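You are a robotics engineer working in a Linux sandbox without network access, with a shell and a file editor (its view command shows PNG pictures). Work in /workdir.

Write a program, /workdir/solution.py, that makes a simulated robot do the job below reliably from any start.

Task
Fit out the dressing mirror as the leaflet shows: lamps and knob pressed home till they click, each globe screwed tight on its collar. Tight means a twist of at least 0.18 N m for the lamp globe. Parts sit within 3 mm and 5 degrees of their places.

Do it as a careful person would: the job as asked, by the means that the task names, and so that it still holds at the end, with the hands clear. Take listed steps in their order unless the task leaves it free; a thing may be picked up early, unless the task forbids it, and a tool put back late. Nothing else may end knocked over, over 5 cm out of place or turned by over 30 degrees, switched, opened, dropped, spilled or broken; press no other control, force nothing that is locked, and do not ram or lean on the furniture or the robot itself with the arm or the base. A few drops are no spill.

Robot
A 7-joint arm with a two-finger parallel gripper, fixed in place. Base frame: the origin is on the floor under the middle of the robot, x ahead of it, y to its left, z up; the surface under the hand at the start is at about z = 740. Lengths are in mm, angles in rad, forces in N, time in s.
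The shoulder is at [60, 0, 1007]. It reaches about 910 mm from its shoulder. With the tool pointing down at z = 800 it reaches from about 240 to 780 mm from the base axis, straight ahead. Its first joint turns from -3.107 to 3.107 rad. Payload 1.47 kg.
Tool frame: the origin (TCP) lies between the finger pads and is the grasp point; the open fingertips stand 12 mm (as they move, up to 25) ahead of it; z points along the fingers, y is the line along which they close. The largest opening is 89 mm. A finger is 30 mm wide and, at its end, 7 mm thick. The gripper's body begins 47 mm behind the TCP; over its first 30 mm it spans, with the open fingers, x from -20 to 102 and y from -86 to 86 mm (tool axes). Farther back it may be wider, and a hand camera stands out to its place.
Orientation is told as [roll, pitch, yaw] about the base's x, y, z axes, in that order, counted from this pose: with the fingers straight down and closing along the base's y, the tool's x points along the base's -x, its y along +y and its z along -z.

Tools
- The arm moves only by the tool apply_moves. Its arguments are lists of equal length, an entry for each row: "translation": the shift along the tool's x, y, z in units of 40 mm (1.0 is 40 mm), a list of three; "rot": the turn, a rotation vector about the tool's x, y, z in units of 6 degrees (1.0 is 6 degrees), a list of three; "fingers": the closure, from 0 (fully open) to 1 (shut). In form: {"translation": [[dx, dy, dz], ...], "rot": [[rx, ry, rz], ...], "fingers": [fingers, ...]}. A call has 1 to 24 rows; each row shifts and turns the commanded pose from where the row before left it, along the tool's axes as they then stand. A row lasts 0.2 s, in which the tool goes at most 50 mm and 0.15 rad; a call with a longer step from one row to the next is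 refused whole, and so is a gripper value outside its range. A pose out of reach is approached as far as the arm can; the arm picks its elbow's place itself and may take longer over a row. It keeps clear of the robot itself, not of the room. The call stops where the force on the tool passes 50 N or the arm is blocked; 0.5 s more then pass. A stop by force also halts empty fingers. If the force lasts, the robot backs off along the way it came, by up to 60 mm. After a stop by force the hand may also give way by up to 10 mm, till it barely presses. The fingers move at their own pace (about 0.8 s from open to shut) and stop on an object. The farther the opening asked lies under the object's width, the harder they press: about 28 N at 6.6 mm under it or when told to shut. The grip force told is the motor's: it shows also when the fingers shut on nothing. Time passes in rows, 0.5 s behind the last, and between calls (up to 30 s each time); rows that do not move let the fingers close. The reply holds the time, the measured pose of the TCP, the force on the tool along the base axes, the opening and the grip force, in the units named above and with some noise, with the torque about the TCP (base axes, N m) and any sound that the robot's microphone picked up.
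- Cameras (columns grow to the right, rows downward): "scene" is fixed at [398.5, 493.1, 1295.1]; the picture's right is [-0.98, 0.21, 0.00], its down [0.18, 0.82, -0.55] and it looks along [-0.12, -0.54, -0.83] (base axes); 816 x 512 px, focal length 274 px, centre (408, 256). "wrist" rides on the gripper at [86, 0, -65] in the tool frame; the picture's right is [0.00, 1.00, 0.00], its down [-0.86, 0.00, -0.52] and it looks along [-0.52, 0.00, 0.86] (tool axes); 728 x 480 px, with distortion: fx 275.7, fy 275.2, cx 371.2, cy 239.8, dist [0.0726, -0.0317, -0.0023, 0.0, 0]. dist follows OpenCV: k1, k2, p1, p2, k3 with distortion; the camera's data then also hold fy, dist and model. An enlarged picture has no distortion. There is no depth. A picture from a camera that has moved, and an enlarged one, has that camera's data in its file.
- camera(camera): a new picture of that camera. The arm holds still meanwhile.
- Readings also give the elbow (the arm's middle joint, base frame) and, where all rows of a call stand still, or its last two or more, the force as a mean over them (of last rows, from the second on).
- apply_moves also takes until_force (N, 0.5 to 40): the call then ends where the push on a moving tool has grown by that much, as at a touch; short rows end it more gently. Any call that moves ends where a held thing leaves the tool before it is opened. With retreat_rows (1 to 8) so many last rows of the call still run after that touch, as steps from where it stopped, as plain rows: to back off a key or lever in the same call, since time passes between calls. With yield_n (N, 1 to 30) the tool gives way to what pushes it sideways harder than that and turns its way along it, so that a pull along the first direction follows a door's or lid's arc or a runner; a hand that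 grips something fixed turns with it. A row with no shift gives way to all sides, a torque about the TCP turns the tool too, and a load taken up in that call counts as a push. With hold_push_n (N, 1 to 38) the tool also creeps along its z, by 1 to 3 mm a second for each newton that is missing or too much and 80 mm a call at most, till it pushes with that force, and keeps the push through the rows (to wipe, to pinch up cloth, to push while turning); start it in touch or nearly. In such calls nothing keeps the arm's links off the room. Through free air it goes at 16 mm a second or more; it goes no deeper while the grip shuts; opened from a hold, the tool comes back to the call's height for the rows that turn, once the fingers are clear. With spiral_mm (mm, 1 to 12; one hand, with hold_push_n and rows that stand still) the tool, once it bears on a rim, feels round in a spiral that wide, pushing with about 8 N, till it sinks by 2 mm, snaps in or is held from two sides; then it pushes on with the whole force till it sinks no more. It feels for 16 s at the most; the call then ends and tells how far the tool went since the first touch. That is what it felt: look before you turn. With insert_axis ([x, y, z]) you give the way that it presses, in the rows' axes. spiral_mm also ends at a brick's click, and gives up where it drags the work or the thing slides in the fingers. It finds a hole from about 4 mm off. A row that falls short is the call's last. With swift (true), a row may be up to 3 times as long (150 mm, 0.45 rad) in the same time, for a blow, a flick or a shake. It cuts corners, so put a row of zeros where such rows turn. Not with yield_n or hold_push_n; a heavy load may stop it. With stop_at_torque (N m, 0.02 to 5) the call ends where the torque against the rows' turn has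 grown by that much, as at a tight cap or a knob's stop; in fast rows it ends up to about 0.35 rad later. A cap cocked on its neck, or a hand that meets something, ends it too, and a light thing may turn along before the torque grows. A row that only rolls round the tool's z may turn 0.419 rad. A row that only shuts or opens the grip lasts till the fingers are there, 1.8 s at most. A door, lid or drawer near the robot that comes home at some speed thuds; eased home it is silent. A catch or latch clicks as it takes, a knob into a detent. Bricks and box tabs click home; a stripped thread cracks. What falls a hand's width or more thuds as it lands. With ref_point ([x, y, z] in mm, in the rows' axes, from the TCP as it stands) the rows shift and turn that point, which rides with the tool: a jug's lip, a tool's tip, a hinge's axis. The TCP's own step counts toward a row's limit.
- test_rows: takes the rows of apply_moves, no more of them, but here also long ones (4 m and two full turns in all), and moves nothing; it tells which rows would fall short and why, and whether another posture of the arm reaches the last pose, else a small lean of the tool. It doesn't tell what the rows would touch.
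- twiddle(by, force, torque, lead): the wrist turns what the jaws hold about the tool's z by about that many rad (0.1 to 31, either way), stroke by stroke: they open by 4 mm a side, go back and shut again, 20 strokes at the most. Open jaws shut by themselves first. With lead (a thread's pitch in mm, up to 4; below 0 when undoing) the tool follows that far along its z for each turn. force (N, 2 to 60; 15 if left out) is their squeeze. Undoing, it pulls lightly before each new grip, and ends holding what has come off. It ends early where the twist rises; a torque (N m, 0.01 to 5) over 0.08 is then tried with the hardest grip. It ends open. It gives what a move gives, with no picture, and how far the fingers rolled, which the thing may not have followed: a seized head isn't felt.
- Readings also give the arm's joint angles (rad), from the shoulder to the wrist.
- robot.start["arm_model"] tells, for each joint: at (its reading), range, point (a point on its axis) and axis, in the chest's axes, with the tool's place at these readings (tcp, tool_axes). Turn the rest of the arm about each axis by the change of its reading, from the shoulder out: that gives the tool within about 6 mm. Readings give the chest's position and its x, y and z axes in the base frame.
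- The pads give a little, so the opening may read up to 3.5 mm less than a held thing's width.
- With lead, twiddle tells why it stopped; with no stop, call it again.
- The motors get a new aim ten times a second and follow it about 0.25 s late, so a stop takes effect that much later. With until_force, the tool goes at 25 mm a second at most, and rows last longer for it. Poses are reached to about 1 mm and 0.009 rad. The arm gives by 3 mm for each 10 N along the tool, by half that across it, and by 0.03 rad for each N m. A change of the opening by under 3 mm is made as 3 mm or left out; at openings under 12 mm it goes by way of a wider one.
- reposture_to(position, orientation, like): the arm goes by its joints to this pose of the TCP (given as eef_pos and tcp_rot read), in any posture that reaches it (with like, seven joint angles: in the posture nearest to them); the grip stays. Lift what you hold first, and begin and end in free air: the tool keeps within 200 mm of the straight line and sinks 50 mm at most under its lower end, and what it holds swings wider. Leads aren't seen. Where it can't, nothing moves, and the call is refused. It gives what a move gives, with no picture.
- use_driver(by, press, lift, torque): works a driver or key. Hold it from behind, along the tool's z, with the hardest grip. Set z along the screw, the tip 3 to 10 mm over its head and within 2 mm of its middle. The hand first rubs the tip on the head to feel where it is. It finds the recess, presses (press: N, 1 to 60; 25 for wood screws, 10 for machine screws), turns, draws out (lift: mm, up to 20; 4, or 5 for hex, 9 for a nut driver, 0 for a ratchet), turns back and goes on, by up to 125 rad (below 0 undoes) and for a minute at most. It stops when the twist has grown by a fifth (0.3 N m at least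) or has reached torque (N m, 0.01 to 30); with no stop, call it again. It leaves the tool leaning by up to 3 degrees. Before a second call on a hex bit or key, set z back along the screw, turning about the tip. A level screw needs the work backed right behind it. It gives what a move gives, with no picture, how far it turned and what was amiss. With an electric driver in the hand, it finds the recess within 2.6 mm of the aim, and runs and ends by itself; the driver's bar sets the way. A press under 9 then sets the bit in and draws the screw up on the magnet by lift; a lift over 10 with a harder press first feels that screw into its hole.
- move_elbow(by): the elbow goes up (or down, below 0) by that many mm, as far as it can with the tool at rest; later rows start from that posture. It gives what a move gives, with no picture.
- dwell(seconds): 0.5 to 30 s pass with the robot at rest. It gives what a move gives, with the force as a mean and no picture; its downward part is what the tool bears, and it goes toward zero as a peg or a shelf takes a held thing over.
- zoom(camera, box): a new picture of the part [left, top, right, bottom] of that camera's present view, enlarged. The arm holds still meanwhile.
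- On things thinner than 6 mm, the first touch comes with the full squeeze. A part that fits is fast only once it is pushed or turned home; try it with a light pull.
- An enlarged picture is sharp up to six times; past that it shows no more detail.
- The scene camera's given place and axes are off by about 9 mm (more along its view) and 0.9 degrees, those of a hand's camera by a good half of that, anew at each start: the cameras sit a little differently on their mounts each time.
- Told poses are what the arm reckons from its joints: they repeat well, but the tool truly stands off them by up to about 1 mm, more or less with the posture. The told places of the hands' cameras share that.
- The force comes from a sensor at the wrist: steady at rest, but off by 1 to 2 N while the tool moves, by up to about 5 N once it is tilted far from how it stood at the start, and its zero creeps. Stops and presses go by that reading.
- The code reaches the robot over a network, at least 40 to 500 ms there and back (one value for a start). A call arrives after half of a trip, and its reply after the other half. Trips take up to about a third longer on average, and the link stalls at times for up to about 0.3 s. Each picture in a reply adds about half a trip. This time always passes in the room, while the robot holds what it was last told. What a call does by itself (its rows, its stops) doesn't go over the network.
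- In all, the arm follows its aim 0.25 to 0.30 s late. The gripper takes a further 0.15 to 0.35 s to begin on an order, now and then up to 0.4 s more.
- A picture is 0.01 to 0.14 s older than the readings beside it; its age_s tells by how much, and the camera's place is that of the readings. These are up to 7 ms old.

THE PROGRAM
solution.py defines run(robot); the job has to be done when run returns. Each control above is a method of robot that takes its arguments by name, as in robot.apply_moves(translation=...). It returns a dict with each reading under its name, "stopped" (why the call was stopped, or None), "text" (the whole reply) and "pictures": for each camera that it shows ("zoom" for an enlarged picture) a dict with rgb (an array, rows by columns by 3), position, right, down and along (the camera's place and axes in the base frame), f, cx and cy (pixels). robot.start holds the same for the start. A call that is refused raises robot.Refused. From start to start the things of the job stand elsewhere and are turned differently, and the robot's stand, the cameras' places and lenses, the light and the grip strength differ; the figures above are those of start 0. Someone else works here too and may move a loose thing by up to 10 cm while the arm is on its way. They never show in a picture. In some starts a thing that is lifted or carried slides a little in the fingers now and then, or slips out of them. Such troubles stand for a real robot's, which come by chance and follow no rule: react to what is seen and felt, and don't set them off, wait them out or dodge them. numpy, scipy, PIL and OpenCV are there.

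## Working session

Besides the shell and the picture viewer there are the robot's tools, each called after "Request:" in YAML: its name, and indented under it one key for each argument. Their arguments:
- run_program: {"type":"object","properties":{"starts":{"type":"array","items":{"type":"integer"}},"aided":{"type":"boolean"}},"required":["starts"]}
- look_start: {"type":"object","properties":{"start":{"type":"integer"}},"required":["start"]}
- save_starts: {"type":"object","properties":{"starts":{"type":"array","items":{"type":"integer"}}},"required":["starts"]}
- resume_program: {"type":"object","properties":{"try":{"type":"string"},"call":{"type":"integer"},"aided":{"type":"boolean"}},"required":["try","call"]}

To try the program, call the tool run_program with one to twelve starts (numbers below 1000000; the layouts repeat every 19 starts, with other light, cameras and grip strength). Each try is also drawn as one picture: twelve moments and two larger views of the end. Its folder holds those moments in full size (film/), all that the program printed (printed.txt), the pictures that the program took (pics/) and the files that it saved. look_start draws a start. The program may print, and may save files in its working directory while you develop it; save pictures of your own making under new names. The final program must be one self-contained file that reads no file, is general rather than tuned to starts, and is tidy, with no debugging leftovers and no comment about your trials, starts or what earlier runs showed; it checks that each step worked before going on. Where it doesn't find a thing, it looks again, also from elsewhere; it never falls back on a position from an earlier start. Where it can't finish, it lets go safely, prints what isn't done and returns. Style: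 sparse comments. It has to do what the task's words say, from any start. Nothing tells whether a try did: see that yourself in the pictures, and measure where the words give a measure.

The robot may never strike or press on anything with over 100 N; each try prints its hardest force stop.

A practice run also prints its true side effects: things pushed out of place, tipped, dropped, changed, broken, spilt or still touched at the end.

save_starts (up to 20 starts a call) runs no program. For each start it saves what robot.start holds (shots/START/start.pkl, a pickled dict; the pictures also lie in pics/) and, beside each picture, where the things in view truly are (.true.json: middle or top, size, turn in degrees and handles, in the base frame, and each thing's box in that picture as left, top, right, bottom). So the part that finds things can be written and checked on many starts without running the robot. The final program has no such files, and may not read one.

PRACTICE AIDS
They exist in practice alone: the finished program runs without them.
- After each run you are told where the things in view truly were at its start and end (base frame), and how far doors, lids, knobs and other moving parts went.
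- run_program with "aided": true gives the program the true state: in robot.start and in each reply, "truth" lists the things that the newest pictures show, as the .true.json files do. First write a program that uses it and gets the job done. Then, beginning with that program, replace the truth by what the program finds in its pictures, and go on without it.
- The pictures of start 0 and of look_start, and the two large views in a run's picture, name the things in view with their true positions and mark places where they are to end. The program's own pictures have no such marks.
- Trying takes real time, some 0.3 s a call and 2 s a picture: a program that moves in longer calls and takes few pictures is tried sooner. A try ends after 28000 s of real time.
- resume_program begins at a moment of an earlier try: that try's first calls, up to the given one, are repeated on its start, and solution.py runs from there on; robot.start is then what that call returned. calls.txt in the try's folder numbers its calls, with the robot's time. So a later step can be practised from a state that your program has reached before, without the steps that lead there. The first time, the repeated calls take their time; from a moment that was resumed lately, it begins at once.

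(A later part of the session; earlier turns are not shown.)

View /workdir/my/sheet_wrist_0.png

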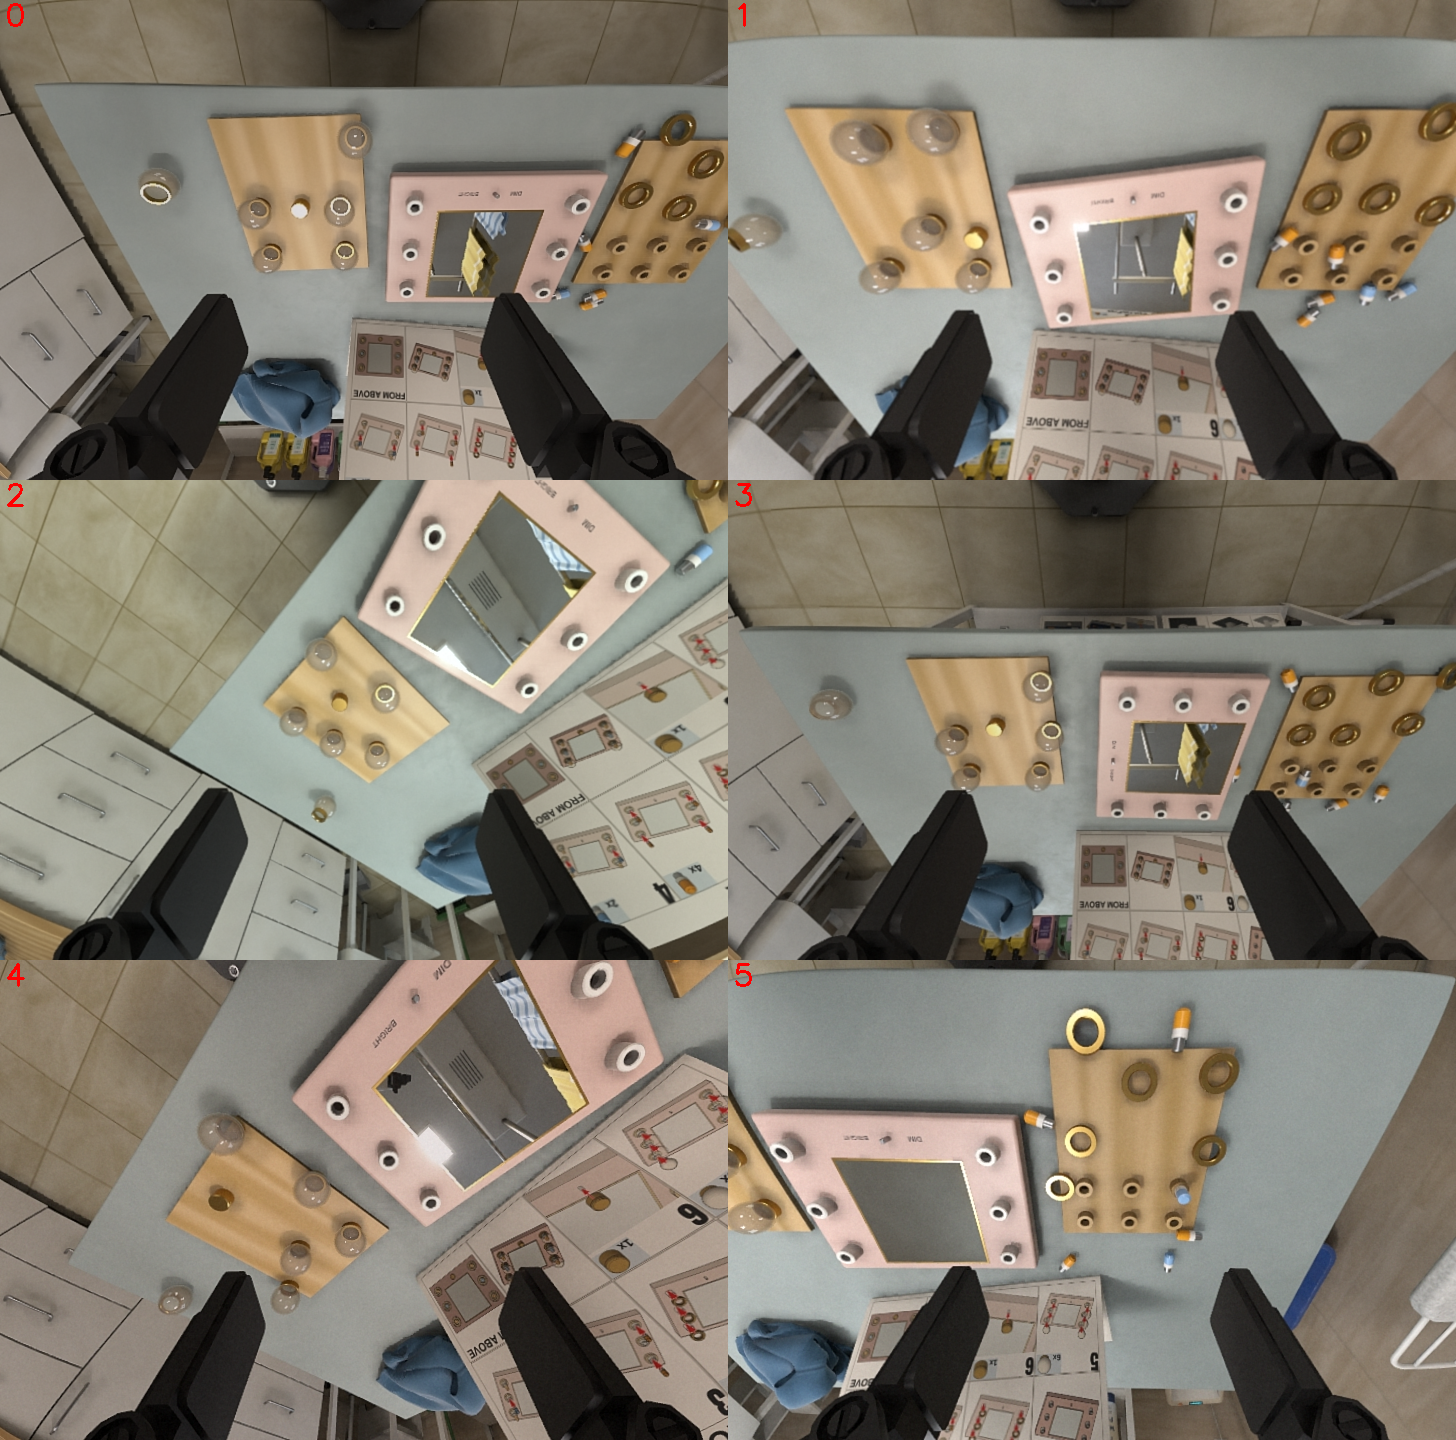

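View /workdir/my/sheet_scene_0.png

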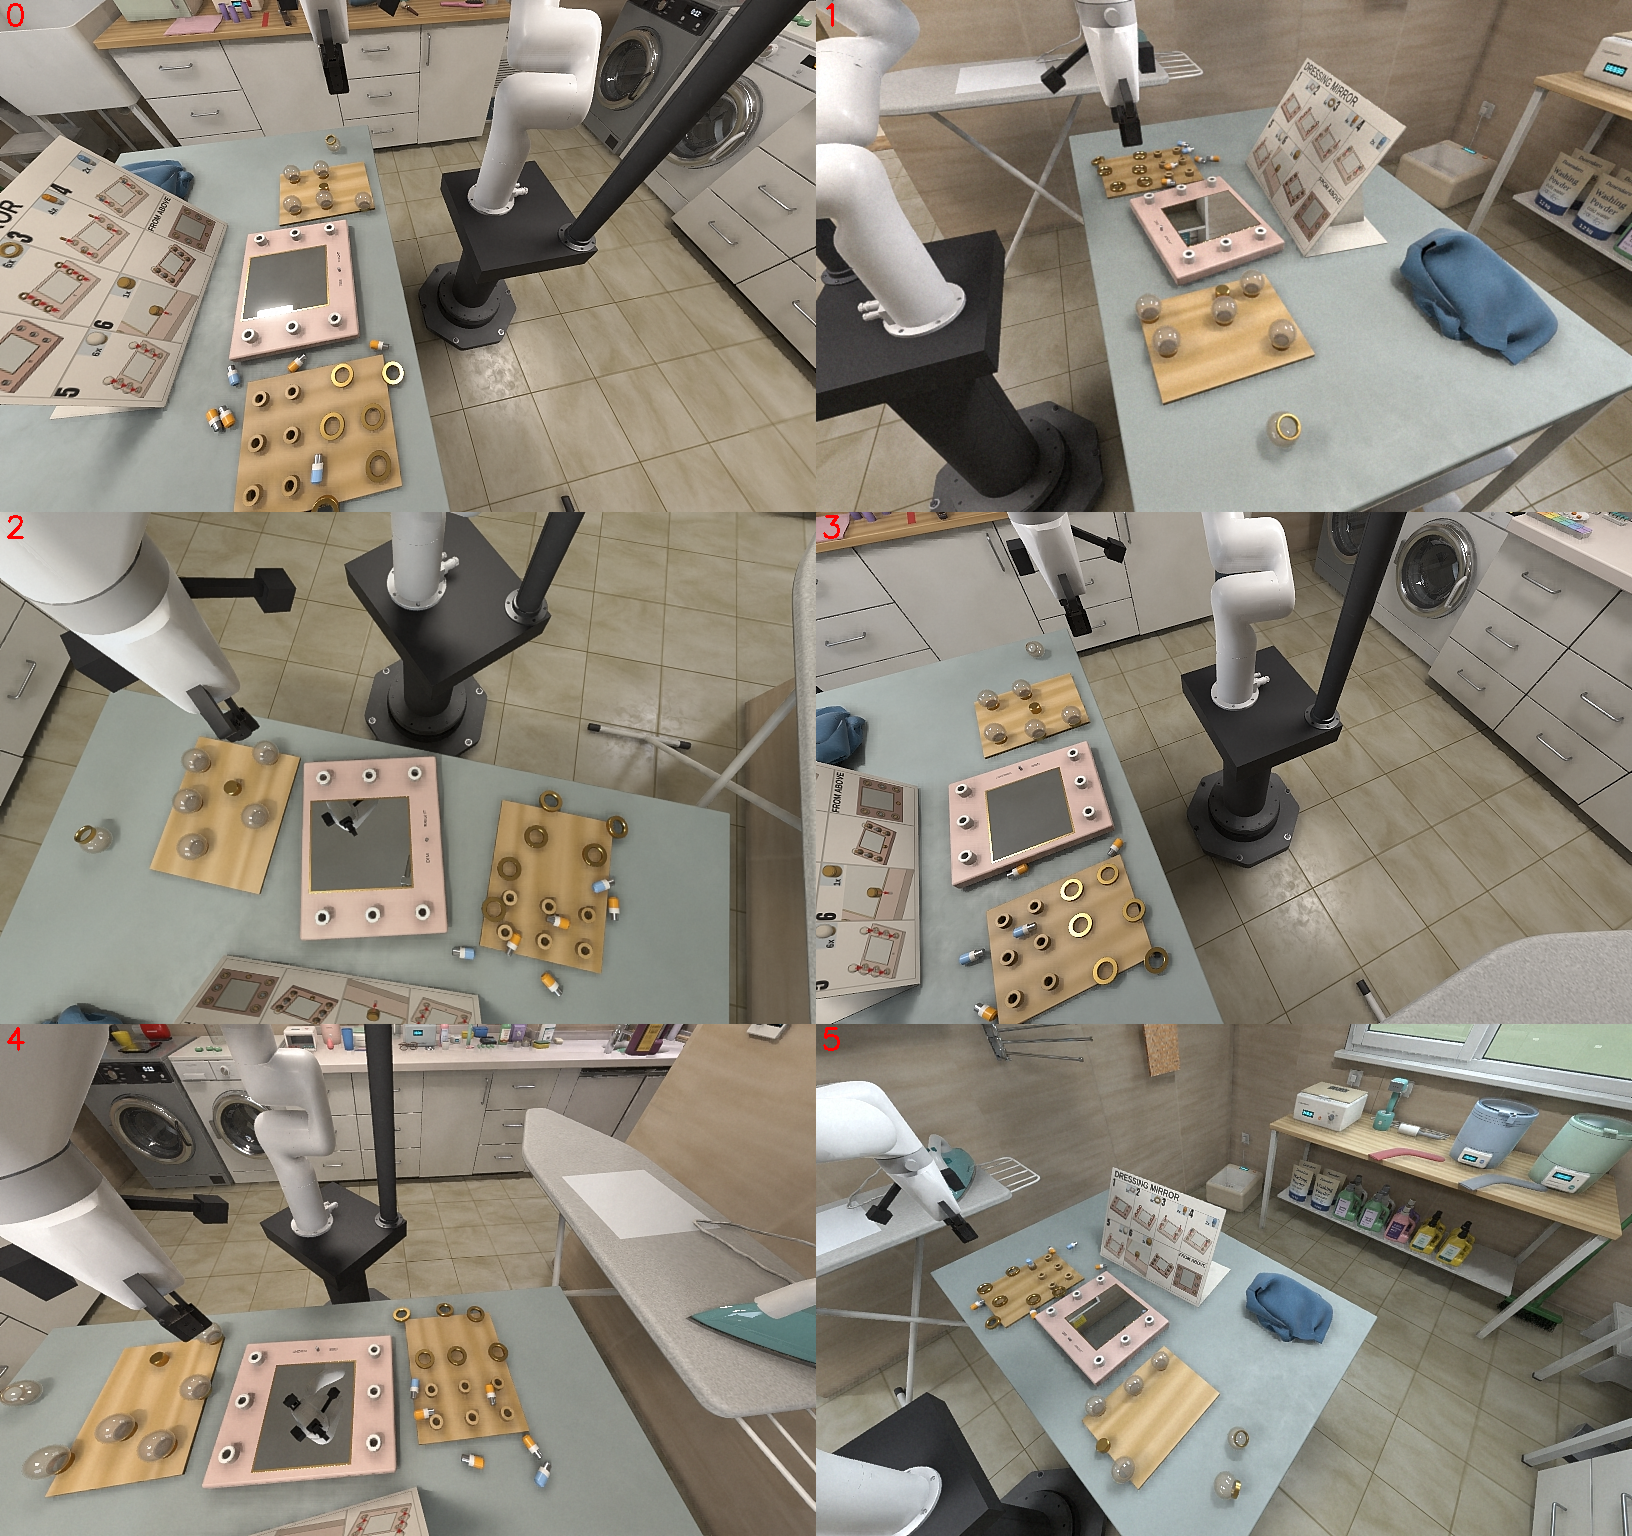

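View /workdir/my/sheet_scene_1.png

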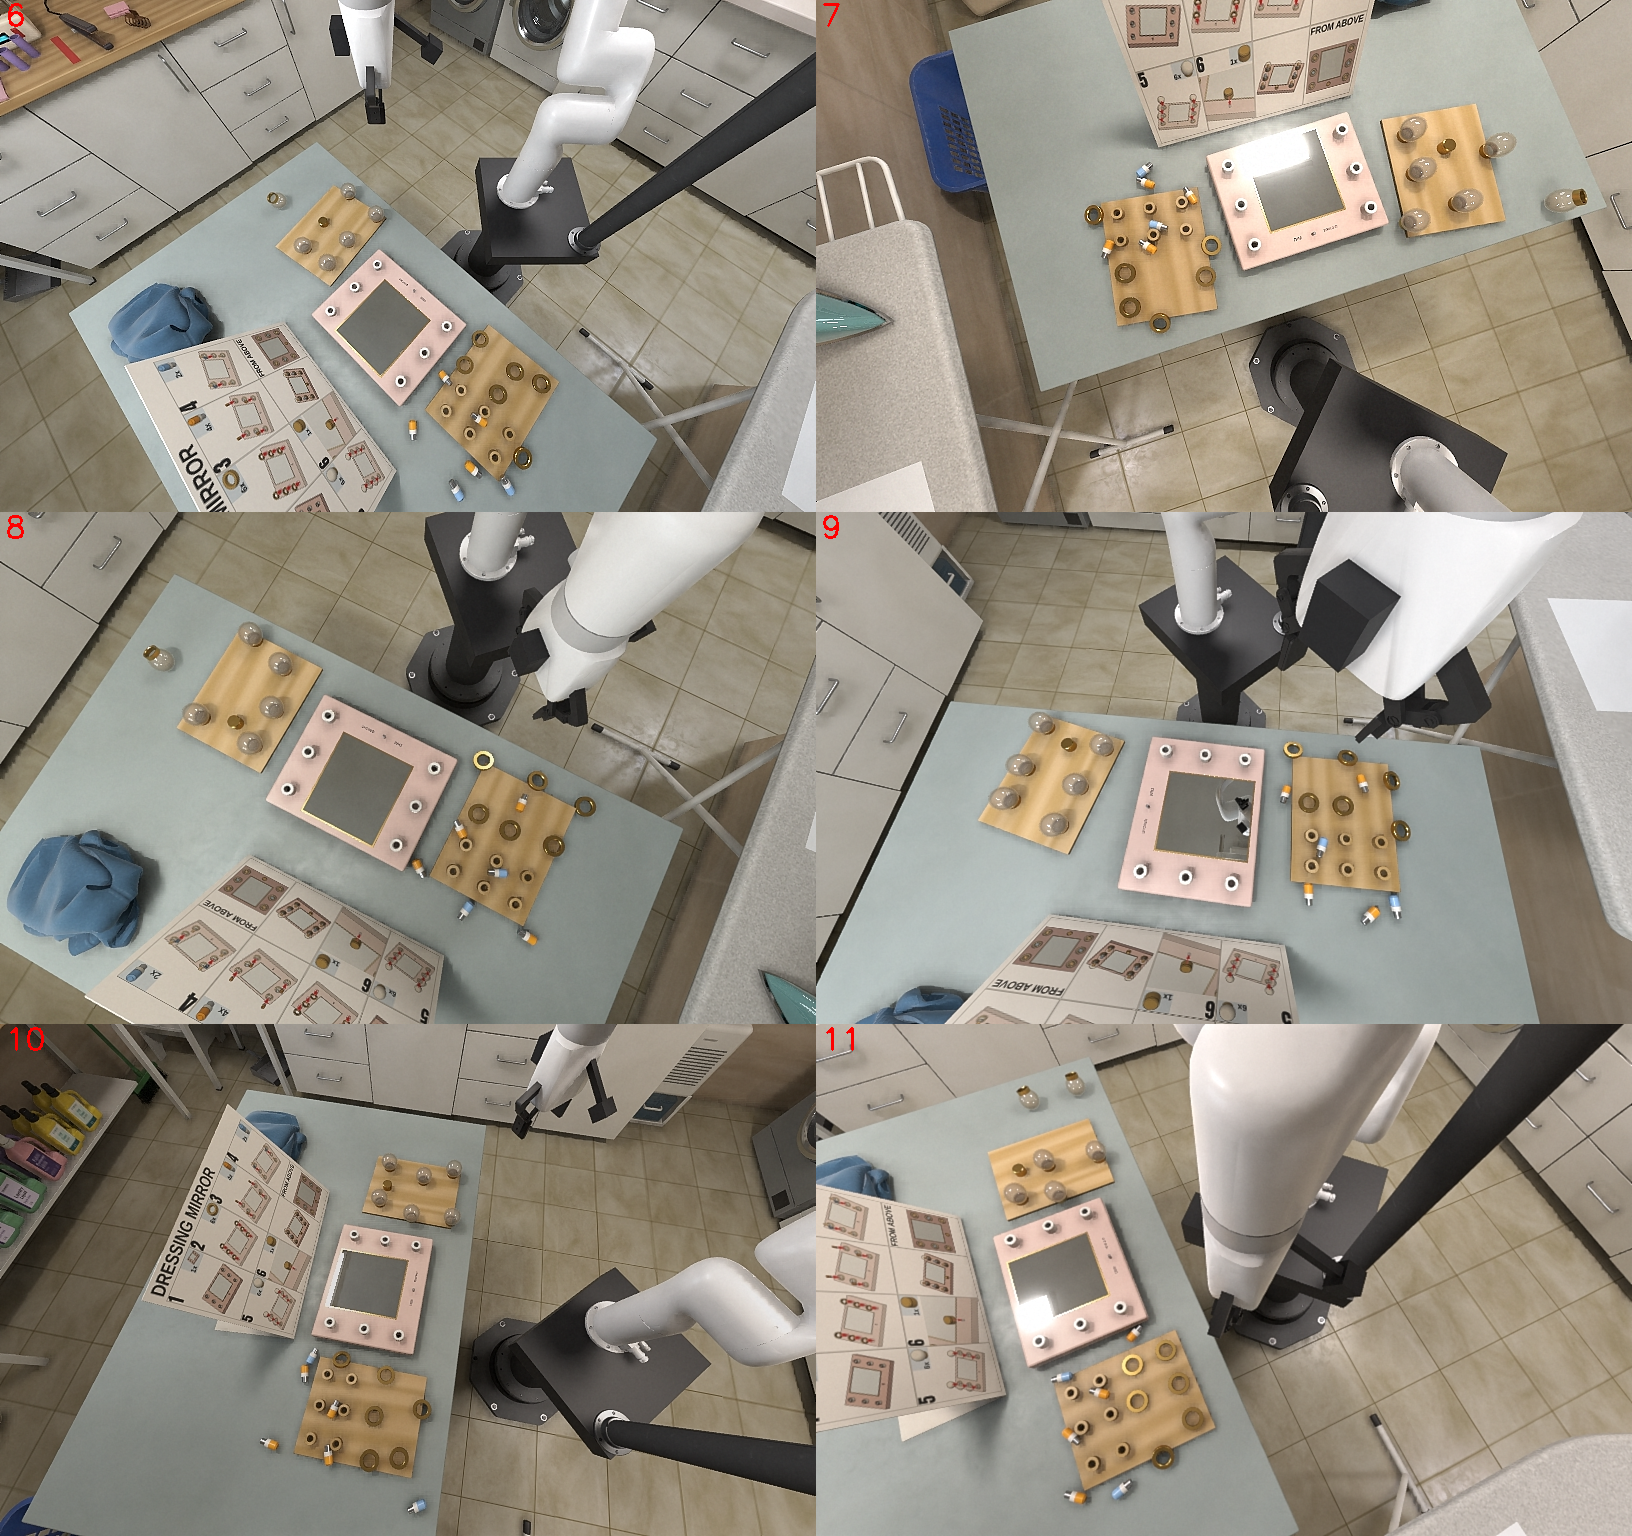

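View /workdir/my/sheet_scene_2.png

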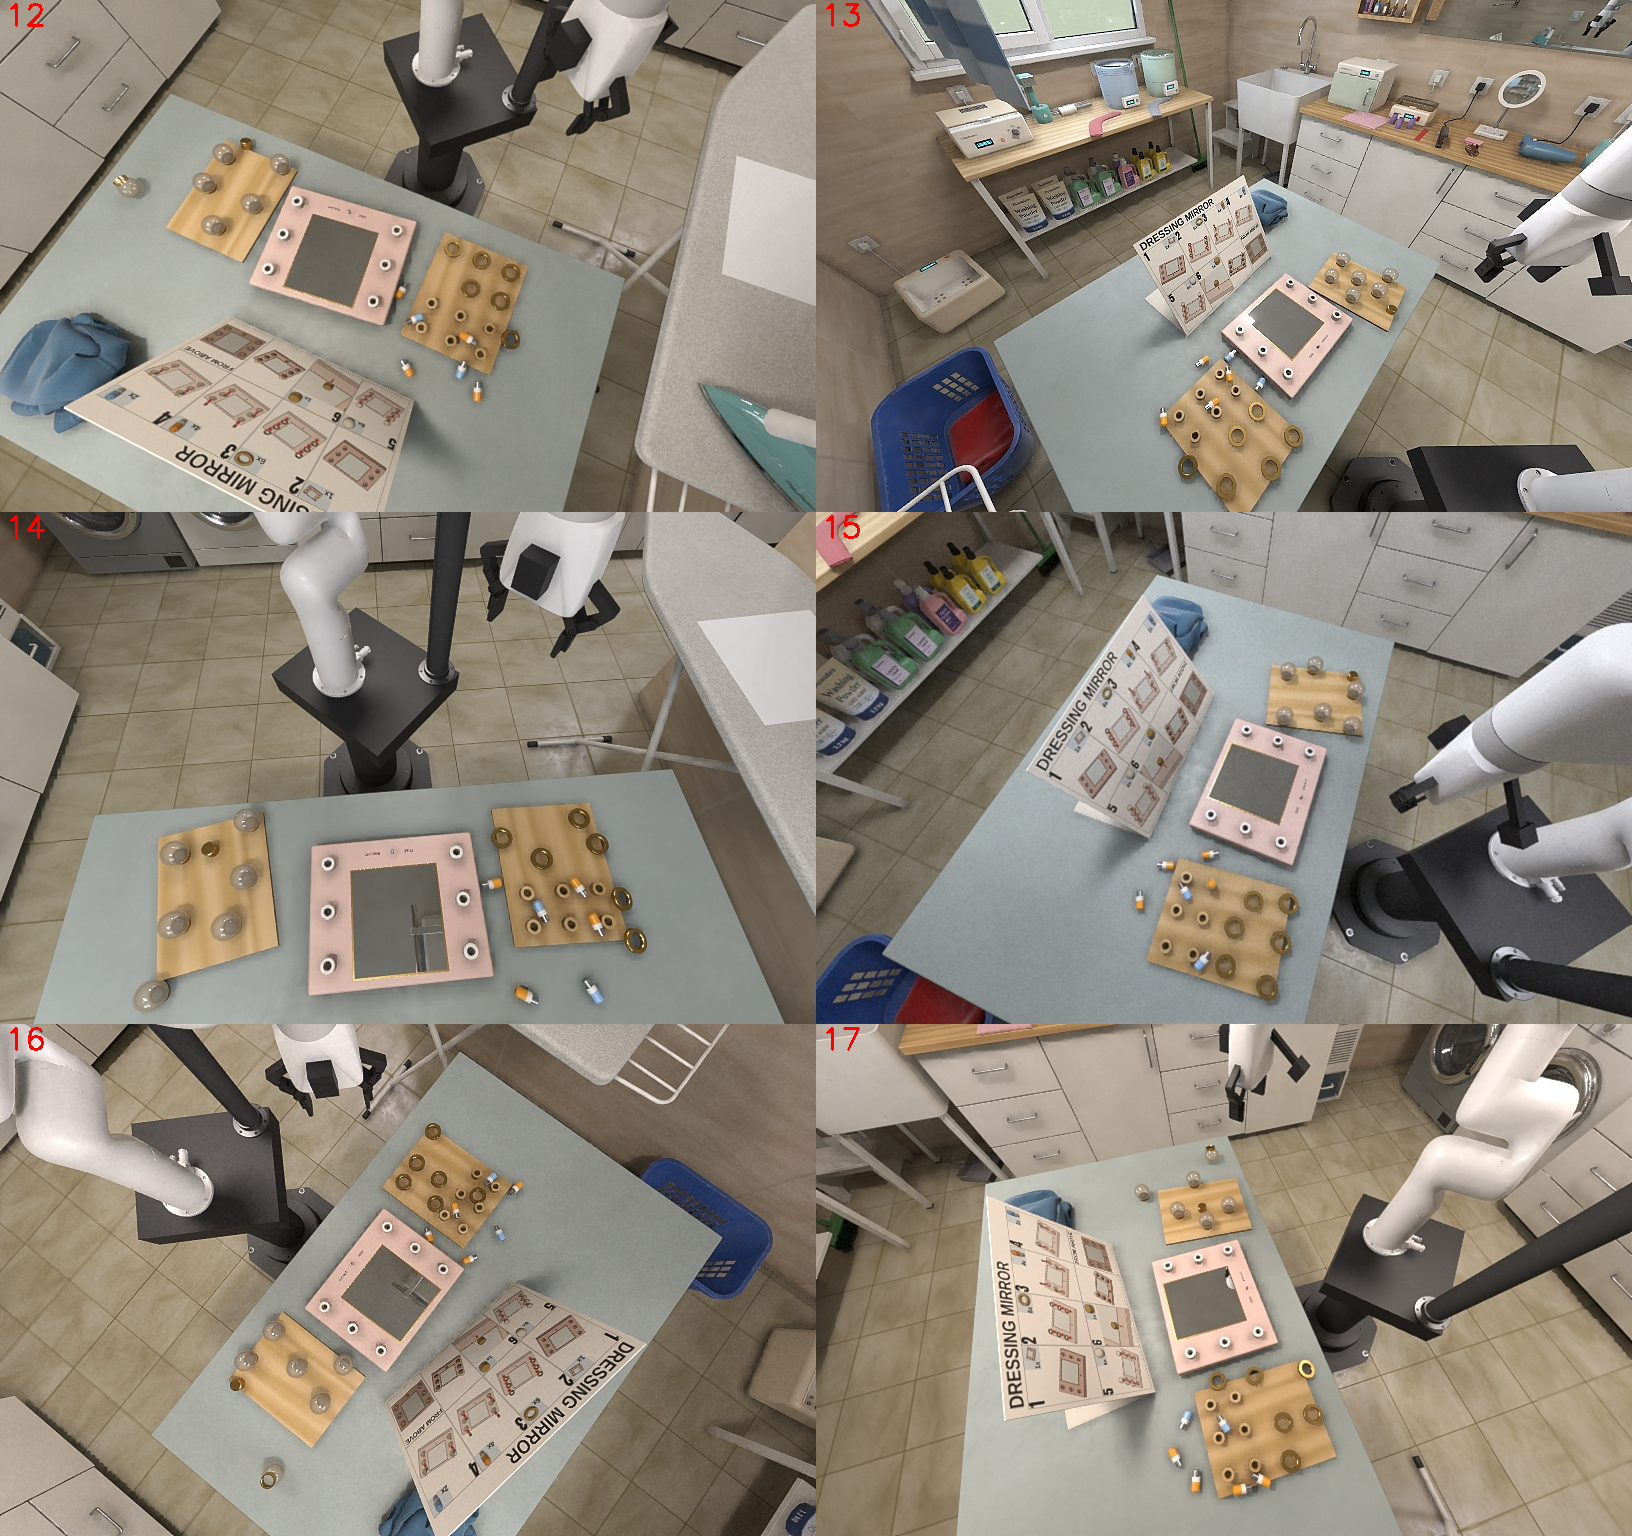

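```bash
cd /workdir; python3 -c "
import json
for s in range(19):
    T={}
    for c in ['scene','wrist']:
        for t in json.load(open(f'shots/{s}/pics/000_{c}.true.json'))['things']:
            T[(t['name'],tuple(t['centre']))]=t
    print(s,' | '.join(f\"{k[0].replace('lamp','').replace(' ','')[:4]} {int(k[1][0])},{int(k[1][1])},{int(k[1][2])} y{int(t['yaw'])} t{t['tilt']}\" for k,t in sorted(T.items()) if 'collar' not in k[0] or t['tilt']>0))
"
```

```text
0 dayl 540,507,756 y172 t90 | dayl 691,338,748 y-69 t90 | coll 402,393,749 y-53 t15 | coll 531,562,750 y56 t18 | glob 406,-33,773 y178 t0 | glob 472,-307,764 y75 t159 | glob 505,-59,773 y-88 t0 | glob 510,-183,773 y-88 t0 | mirr 575,165,763 y-90 t0 | warm 419,338,748 y69 t90 | warm 694,405,748 y-148 t90 | warm 713,407,748 y31 t90
1 dayl 665,411,756 y103 t90 | dayl 667,468,748 y-44 t90 | coll 416,448,750 y41 t18 | glob 433,-159,773 y14 t0 | glob 445,-237,773 y-170 t0 | glob 552,-208,773 y-179 t0 | glob 557,-425,764 y-96 t159 | mirr 598,63,763 y-83 t0 | warm 597,336,756 y107 t90 | warm 685,355,748 y-59 t90 | warm 722,353,748 y154 t90
2 dayl 130,685,756 y-105 t90 | dayl 389,645,748 y-39 t90 | coll 43,624,749 y-145 t16 | coll 113,523,748 y139 t14 | glob 500,175,773 y-40 t0 | glob 568,267,773 y-45 t0 | glob 655,179,773 y-45 t0 | glob 681,255,773 y16 t0 | mirr 422,414,763 y-120 t0 | warm 231,688,756 y-140 t90 | warm 296,760,748 y98 t90 | warm 314,676,756 y-64 t90
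3 dayl 653,372,756 y88 t90 | dayl 743,374,748 y177 t90 | coll 465,514,749 y-32 t14 | glob 466,-76,773 y-165 t0 | glob 504,-385,762 y30 t78 | glob 553,-69,773 y27 t0 | glob 561,-223,773 y-89 t0 | mirr 605,126,763 y-2 t0 | warm 652,255,748 y95 t90 | warm 701,533,748 y94 t90 | warm 731,466,748 y42 t90
4 dayl 230,799,748 y176 t90 | dayl 258,553,756 y122 t90 | coll 69,496,748 y-115 t14 | coll 143,426,749 y-5 t14 | glob 444,151,773 y160 t0 | glob 515,240,773 y63 t0 | glob 631,204,773 y104 t0 | glob 723,-6,763 y44 t78 | mirr 393,420,763 y-47 t0 | warm 205,770,748 y69 t90 | warm 281,594,756 y50 t90 | warm 287,699,748 y-65 t90
5 dayl 530,420,768 y-90 t0 | dayl 675,426,748 y1 t90 | coll 351,296,749 y-157 t14 | glob 369,-283,773 y-106 t0 | glob 405,-136,773 y110 t0 | glob 480,-454,763 y12 t77 | glob 490,-163,773 y-90 t0 | mirr 553,62,763 y-90 t0 | warm 349,393,751 y132 t102 | warm 612,447,756 y174 t90 | warm 680,257,748 y-36 t90
6 dayl 197,721,751 y90 t103 | dayl 301,730,748 y-57 t90 | coll 156,676,749 y22 t14 | glob 486,96,773 y92 t0 | glob 560,175,773 y-35 t0 | glob 569,20,773 y-118 t0 | glob 773,45,764 y-136 t159 | mirr 445,389,763 y-43 t0 | warm 244,603,756 y-124 t90 | warm 263,696,748 y50 t90 | warm 388,624,748 y93 t90
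7 dayl 244,662,756 y-169 t90 | dayl 334,745,748 y69 t90 | coll 77,570,750 y128 t18 | coll 204,791,748 y142 t13 | coll 258,552,750 y38 t17 | glob 477,224,773 y50 t0 | glob 574,254,773 y-53 t0 | glob 648,-20,764 y137 t159 | glob 686,140,773 y-65 t0 | mirr 431,453,763 y-45 t0 | warm 157,730,756 y-84 t90 | warm 310,730,748 y7 t90 | warm 327,635,756 y152 t90
8 dayl 270,647,756 y69 t90 | dayl 350,697,748 y34 t90 | coll 133,505,749 y0 t14 | coll 223,434,749 y-102 t15 | glob 555,127,773 y174 t0 | glob 594,210,773 y-45 t0 | glob 597,46,773 y130 t0 | glob 787,40,764 y168 t159 | mirr 464,401,763 y-44 t0 | warm 180,537,756 y138 t90 | warm 255,775,748 y41 t90 | warm 410,596,748 y10 t90
9 dayl 210,765,748 y144 t90 | dayl 240,608,756 y-62 t90 | coll 33,608,752 y38 t24 | coll 64,516,750 y169 t21 | coll 97,685,749 y-94 t16 | coll 140,429,749 y150 t14 | glob 447,175,773 y162 t0 | glob 519,49,773 y-64 t0 | glob 532,214,773 y-58 t0 | glob 597,108,773 y-58 t0 | mirr 382,409,763 y43 t0 | warm 86,574,756 y-28 t90 | warm 257,746,748 y-2 t90 | warm 316,652,748 y-42 t90
10 dayl 32,598,748 y-14 t90 | dayl 406,629,748 y-59 t90 | coll 361,578,752 y-166 t24 | glob 512,149,773 y-5 t0 | glob 580,232,773 y-28 t0 | glob 634,48,773 y7 t0 | glob 661,133,773 y-149 t0 | mirr 467,417,763 y-45 t0 | warm 211,696,756 y-117 t91 | warm 299,789,748 y38 t90 | warm 382,663,748 y153 t90
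11 dayl 158,694,748 y151 t90 | dayl 345,565,756 y124 t90 | coll 112,623,750 y150 t19 | glob 514,90,773 y128 t0 | glob 547,218,773 y-162 t0 | glob 662,-76,764 y-35 t159 | glob 746,4,764 y-76 t159 | mirr 431,382,763 y-45 t0 | warm 229,734,748 y8 t90 | warm 256,439,748 y-18 t90 | warm 279,649,756 y-105 t90
12 dayl 304,725,751 y90 t103 | dayl 356,598,756 y93 t90 | coll 185,707,749 y73 t14 | glob 518,158,773 y-49 t0 | glob 603,231,773 y-45 t0 | glob 633,86,773 y-45 t0 | glob 691,144,773 y-45 t0 | mirr 465,402,763 y-38 t0 | warm 290,775,748 y-116 t90 | warm 360,531,748 y-54 t90 | warm 406,682,748 y-79 t90
13 dayl 290,555,751 y-103 t101 | dayl 365,625,748 y-136 t90 | coll 132,719,749 y25 t16 | glob 541,248,773 y-39 t0 | glob 560,159,773 y-114 t0 | glob 609,207,773 y-135 t0 | glob 619,101,773 y-84 t0 | mirr 444,461,763 y-46 t0 | warm 221,782,756 y-78 t90 | warm 247,671,756 y-148 t90 | warm 350,699,748 y126 t90
14 dayl 210,647,756 y153 t90 | dayl 258,776,748 y-108 t90 | coll 96,748,750 y-136 t19 | coll 144,797,749 y-42 t14 | glob 435,131,773 y-99 t0 | glob 505,209,773 y-34 t0 | glob 559,80,773 y1 t0 | glob 631,180,773 y139 t0 | mirr 368,448,763 y-45 t0 | warm 166,732,756 y148 t90 | warm 226,555,748 y-127 t90 | warm 334,698,748 y106 t90
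15 dayl 156,711,756 y23 t90 | dayl 285,699,756 y-78 t90 | glob 483,174,773 y134 t0 | glob 547,222,773 y-137 t0 | glob 573,105,773 y-37 t0 | glob 689,163,773 y-67 t0 | mirr 431,453,763 y-45 t0 | warm 307,791,748 y-16 t90 | warm 334,622,748 y-17 t90 | warm 350,719,748 y64 t90
16 dayl 131,737,756 y-140 t90 | dayl 263,741,748 y-161 t90 | glob 425,192,773 y-66 t0 | glob 482,123,773 y47 t0 | glob 512,236,773 y123 t0 | glob 738,156,765 y55 t180 | mirr 361,453,763 y-45 t0 | warm 159,798,748 y-54 t90 | warm 246,572,748 y101 t90 | warm 316,661,748 y103 t90
17 dayl 238,638,756 y-114 t90 | dayl 312,669,748 y4 t90 | coll 126,450,750 y86 t17 | coll 289,569,750 y-135 t18 | glob 497,130,773 y64 t0 | glob 524,209,773 y-49 t0 | glob 637,94,773 y141 t0 | glob 645,-30,764 y-23 t159 | mirr 397,411,763 y-44 t0 | warm 127,688,756 y-84 t90 | warm 237,751,748 y-155 t90 | warm 294,737,748 y151 t90
18 dayl 195,607,756 y-113 t90 | dayl 316,661,748 y113 t90 | coll 47,523,749 y58 t14 | coll 99,468,748 y29 t13 | coll 159,422,750 y120 t18 | glob 489,85,765 y-133 t0 | glob 552,23,773 y-59 t0 | glob 618,163,773 y-143 t0 | glob 657,67,773 y-11 t0 | mirr 411,385,763 y-139 t0 | warm 137,662,748 y155 t90 | warm 198,714,753 y105 t112 | warm 347,581,756 y-111 t90
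```

```bash
cd /workdir; mkdir -p dev; cat > dev/base0.py <<'E'
import math
import numpy as np
import cv2
from scipy.spatial.transform import Rotation as Rot

R0 = np.diag([-1.0, 1.0, -1.0])
def unit(v):
    v = np.asarray(v, float); return v / np.linalg.norm(v)
def rotz(a): return Rot.from_rotvec([0, 0, a]).as_matrix()
def down(yaw, tilt=0.0):
    return rotz(yaw) @ R0 @ Rot.from_rotvec([0, tilt, 0]).as_matrix()
class Arm:
    def __init__(s, robot):
        s.r = robot; s.f = 0.0; s.take(robot.start)
    def take(s, d):
        s.d = d
        s.p = np.array(d['eef_pos'], float)
        s.R = Rot.from_euler('xyz', d['tcp_rot']).as_matrix() @ R0
        return d
    def rows(s, p, R, step=45.0, turn=0.14):
        dp = np.asarray(p, float) - s.p
        rv = Rot.from_matrix(s.R.T @ R).as_rotvec()
        n = max(1, math.ceil(np.linalg.norm(dp) / step), math.ceil(np.linalg.norm(rv) / turn))
        T = []; Rc = s.R
        for i in range(n):
            T.append((Rc.T @ dp / n / 40).tolist()); Rc = Rc @ Rot.from_rotvec(rv / n).as_matrix()
        return T, [(rv / n / math.radians(6)).tolist()] * n
    def go(s, p, R=None, f=None, step=45.0, turn=0.14, **kw):
        R = s.R if R is None else R
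        if f is not None: s.f = f
        T, Q = s.rows(p, R, step, turn)
        for i in range(0, len(T), 24):
            d = s.take(s.r.apply_moves(translation=T[i:i+24], rot=Q[i:i+24], fingers=[s.f] * len(T[i:i+24]), **kw))
        return d
    def grip(s, f, n=1):
        s.f = f
        return s.take(s.r.apply_moves(translation=[[0,0,0]]*n, rot=[[0,0,0]]*n, fingers=[f]*n))
E
cat dev/base0.py > solution.py; cat >> solution.py <<'E'
def run(robot):
    a = Arm(robot)
    print(robot.start.get('truth'))
    d = a.go([520, 130, 1050], down(0, -0.6))
    print(d['text']); print(d.keys(), d['pictures'].keys())
    d = robot.camera(camera='wrist'); print(d['text'], d.keys())
    d = robot.zoom(camera='wrist', box=[214, 40, 514, 300]); print(d['text']); print({k:(v if k!='rgb' else v.shape) for k,v in d['pictures']['zoom'].items()})
    d = a.go([520, 130, 1000], down(math.pi*0.98, 0))
    print(d['text'])
    d = robot.camera(camera='wrist')
E
```

```text
(no output)
```

Request:
run_program:
  starts: [0]
  aided: true

```text
start 0: the program ran to its end; ended at 6 s after 5 calls; force stops 0; side effects: none; picture: runs/003_start0/film.png
truly, at the start (base frame, mm): mirror frame middle [575.0, 165.0, 763.0], turned -90.0 degrees; lamp collar middle [531.0, 562.0, 750.0], turned 56.0 degrees; lamp collar middle [515.0, 455.0, 752.0], turned -90.0 degrees; lamp collar middle [493.0, 379.0, 752.0], turned -168.0 degrees; lamp collar middle [447.0, 523.0, 752.0], turned -90.0 degrees; lamp collar middle [447.0, 455.0, 752.0], turned -90.0 degrees; lamp collar middle [402.0, 393.0, 749.0], turned -53.0 degrees; warm lamp capsule middle [713.0, 407.0, 748.0], turned 31.0 degrees; lamp globe middle [406.0, -33.0, 773.0], turned 178.0 degrees; daylight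 lamp capsule middle [691.0, 338.0, 748.0], turned -69.0 degrees; lamp globe middle [472.0, -307.0, 764.0], turned 75.0 degrees; warm lamp capsule middle [694.0, 405.0, 748.0], turned -148.0 degrees; lamp globe middle [505.0, -59.0, 773.0], turned -88.0 degrees; warm lamp capsule middle [419.0, 338.0, 748.0], turned 69.0 degrees; lamp globe middle [510.0, -183.0, 773.0], turned -88.0 degrees; daylight lamp capsule middle [540.0, 507.0, 756.0], turned 172.0 degrees
truly, at the end (base frame, mm): mirror frame middle [575.0, 165.0, 763.0], turned -90.0 degrees; lamp collar middle [531.0, 562.0, 750.0], turned 56.0 degrees; lamp collar middle [515.0, 455.0, 752.0], turned -90.0 degrees; lamp collar middle [493.0, 379.0, 752.0], turned -168.0 degrees; lamp collar middle [447.0, 523.0, 752.0], turned -90.0 degrees; lamp collar middle [447.0, 455.0, 752.0], turned -90.0 degrees; lamp collar middle [402.0, 393.0, 749.0], turned -53.0 degrees; warm lamp capsule middle [713.0, 407.0, 748.0], turned 31.0 degrees; lamp globe middle [406.0, -33.0, 773.0], turned 178.0 degrees; daylight lamp capsule middle [691.0, 338.0, 748.0], turned -69.0 degrees; lamp globe middle [472.0, -307.0, 764.0], turned 75.0 degrees; warm lamp capsule middle [694.0, 405.0, 748.0], turned -148.0 degrees; lamp globe middle [505.0, -59.0, 773.0], turned -88.0 degrees; warm lamp capsule middle [419.0, 338.0, 748.0], turned 69.0 degrees; lamp globe middle [510.0, -183.0, 773.0], turned -88.0 degrees; daylight lamp capsule middle [540.0, 507.0, 756.0], turned 172.0 degrees
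: 90, 'foot_top_z': [740.0, 756.0]}, {'name': 'lamp globe', 'centre': [472.0, -307.0, 764.0], 'size': [48.0, 48.0, 49.0], 'yaw': 75.0, 'tilt': 159, 'foot_top_z': [731.0, 797.0]}, {'name': 'warm lamp capsule', 'centre': [694.0, 405.0, 748.0], 'size': [16.0, 16.0, 37.0], 'yaw': -148.0, 'tilt': 90, 'foot_top_z': [738.0, 757.0]}, {'name': 'lamp globe', 'centre': [505.0, -59.0, 773.0], 'size': [48.0, 48.0, 49.0], 'yaw': -88.0, 'tilt': 0, 'foot_top_z': [748.0, 797.0]}, {'name': 'warm lamp capsule', 'centre': [419.0, 338.0, 748.0], 'size': [16.0, 16.0, 37.0], 'yaw': 69.0, 'tilt': 90, 'foot_top_z': [738.0, 757.0]}, {'name': 'lamp globe', 'centre': [510.0, -183.0, 773.0], 'size': [48.0, 48.0, 49.0], 'yaw': -88.0, 'tilt': 0, 'foot_top_z': [748.0, 797.0]}, {'name': 'daylight lamp capsule', 'centre': [540.0, 507.0, 756.0], 'size': [16.0, 16.0, 37.0], 'yaw': 172.0, 'tilt': 90, 'foot_top_z': [746.0, 765.0]}]
clock: 1.8
eef_pos: [520.0, 129.6, 1049.3]
tcp_rot: [-0.005, -0.593, -0.002]
wrist_force: [0.1, 0.5, -0.3]
torque: [-0.1, -0.03, 0.0]
width: 88.7
grasp_force: 0.0
joint angles: [1.389, -0.627, -0.876, 2.33, -1.012, 0.904, -2.121]
elbow: [73.0, -149.9, 1263.9]
joints allow a turn about the tool's z of: [6.109, -1.047]
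chest position: [0.0, -0.0, 1006.8]
chest axes: [[1.0, 0.0, -0.0001], [0.0, 1.0, 0.0], [0.0001, 0.0, 1.0]]
dict_keys(['stopped', 'text', 'clock', 'eef_pos', 'tcp_rot', 'wrist_force', 'torque', 'width', 'grasp_force', 'joint angles', 'elbow', "joints allow a turn about the tool's z of", 'chest position', 'chest axes', 'truth', 'pictures']) dict_keys([])
taken dict_keys(['stopped', 'text', 'taken', 'truth', 'pictures'])
1.89 times; it has an f, cx and cy of its own
{'position': array([ 412.8,  130.7, 1054.1]), 'right': array([ 0.0012,  1.    , -0.0024]), 'down': array([0.413 , 0.0017, 0.9108]), 'along': array([ 0.9108, -0.002 , -0.413 ]), 'f': 519.9, 'cx': 376.9, 'cy': 365.3, 'age_s': 0.116, 'rgb': (479, 728, 3)}
clock: 5.2
eef_pos: [521.0, 129.5, 1033.2]
tcp_rot: [-0.279, -0.439, 1.121]
wrist_force: [0.2, -0.1, 0.0]
torque: [-0.02, 0.0, 0.02]
width: 88.7
grasp_force: 0.1
joint angles: [2.03, -1.602, -0.946, 2.253, -1.497, 1.651, -3.061]
elbow: [229.0, -243.8, 1028.1]
out of reach, approached as far as the arm can: row 8 (row 8: joint 7 at its end (1 is at the shoulder); short by 1.0 mm and 0.052 rad)
joints allow a turn about the tool's z of: [6.109, 0.0]
chest position: [0.0, -0.0, 1006.8]
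chest axes: [[1.0, 0.0, 0.0], [0.0, 1.0, 0.0], [0.0, 0.0, 1.0]]
```

```bash
cd /workdir; ls -R runs/003_start0; cat runs/003_start0/calls.txt
```

```text
runs/003_start0:
calls.txt
film
film.png
pics
printed.txt
solution.py

runs/003_start0/film:
00_0s.png
01_0s.png
02_0s.png
03_5s.png
04_5s.png
05_5s.png
06_5s.png
07_5s.png
08_5s.png
09_6s.png
10_6s.png
11_6s.png

runs/003_start0/pics:
000_scene.json
000_scene.png
000_wrist.json
000_wrist.png
002_wrist.json
002_wrist.png
003_zoom.json
003_zoom.png
006_wrist.json
006_wrist.png
1 1.8 s apply_moves
2 2.1 s camera
3 2.5 s zoom
4 5.2 s apply_moves
5 5.5 s camera
```

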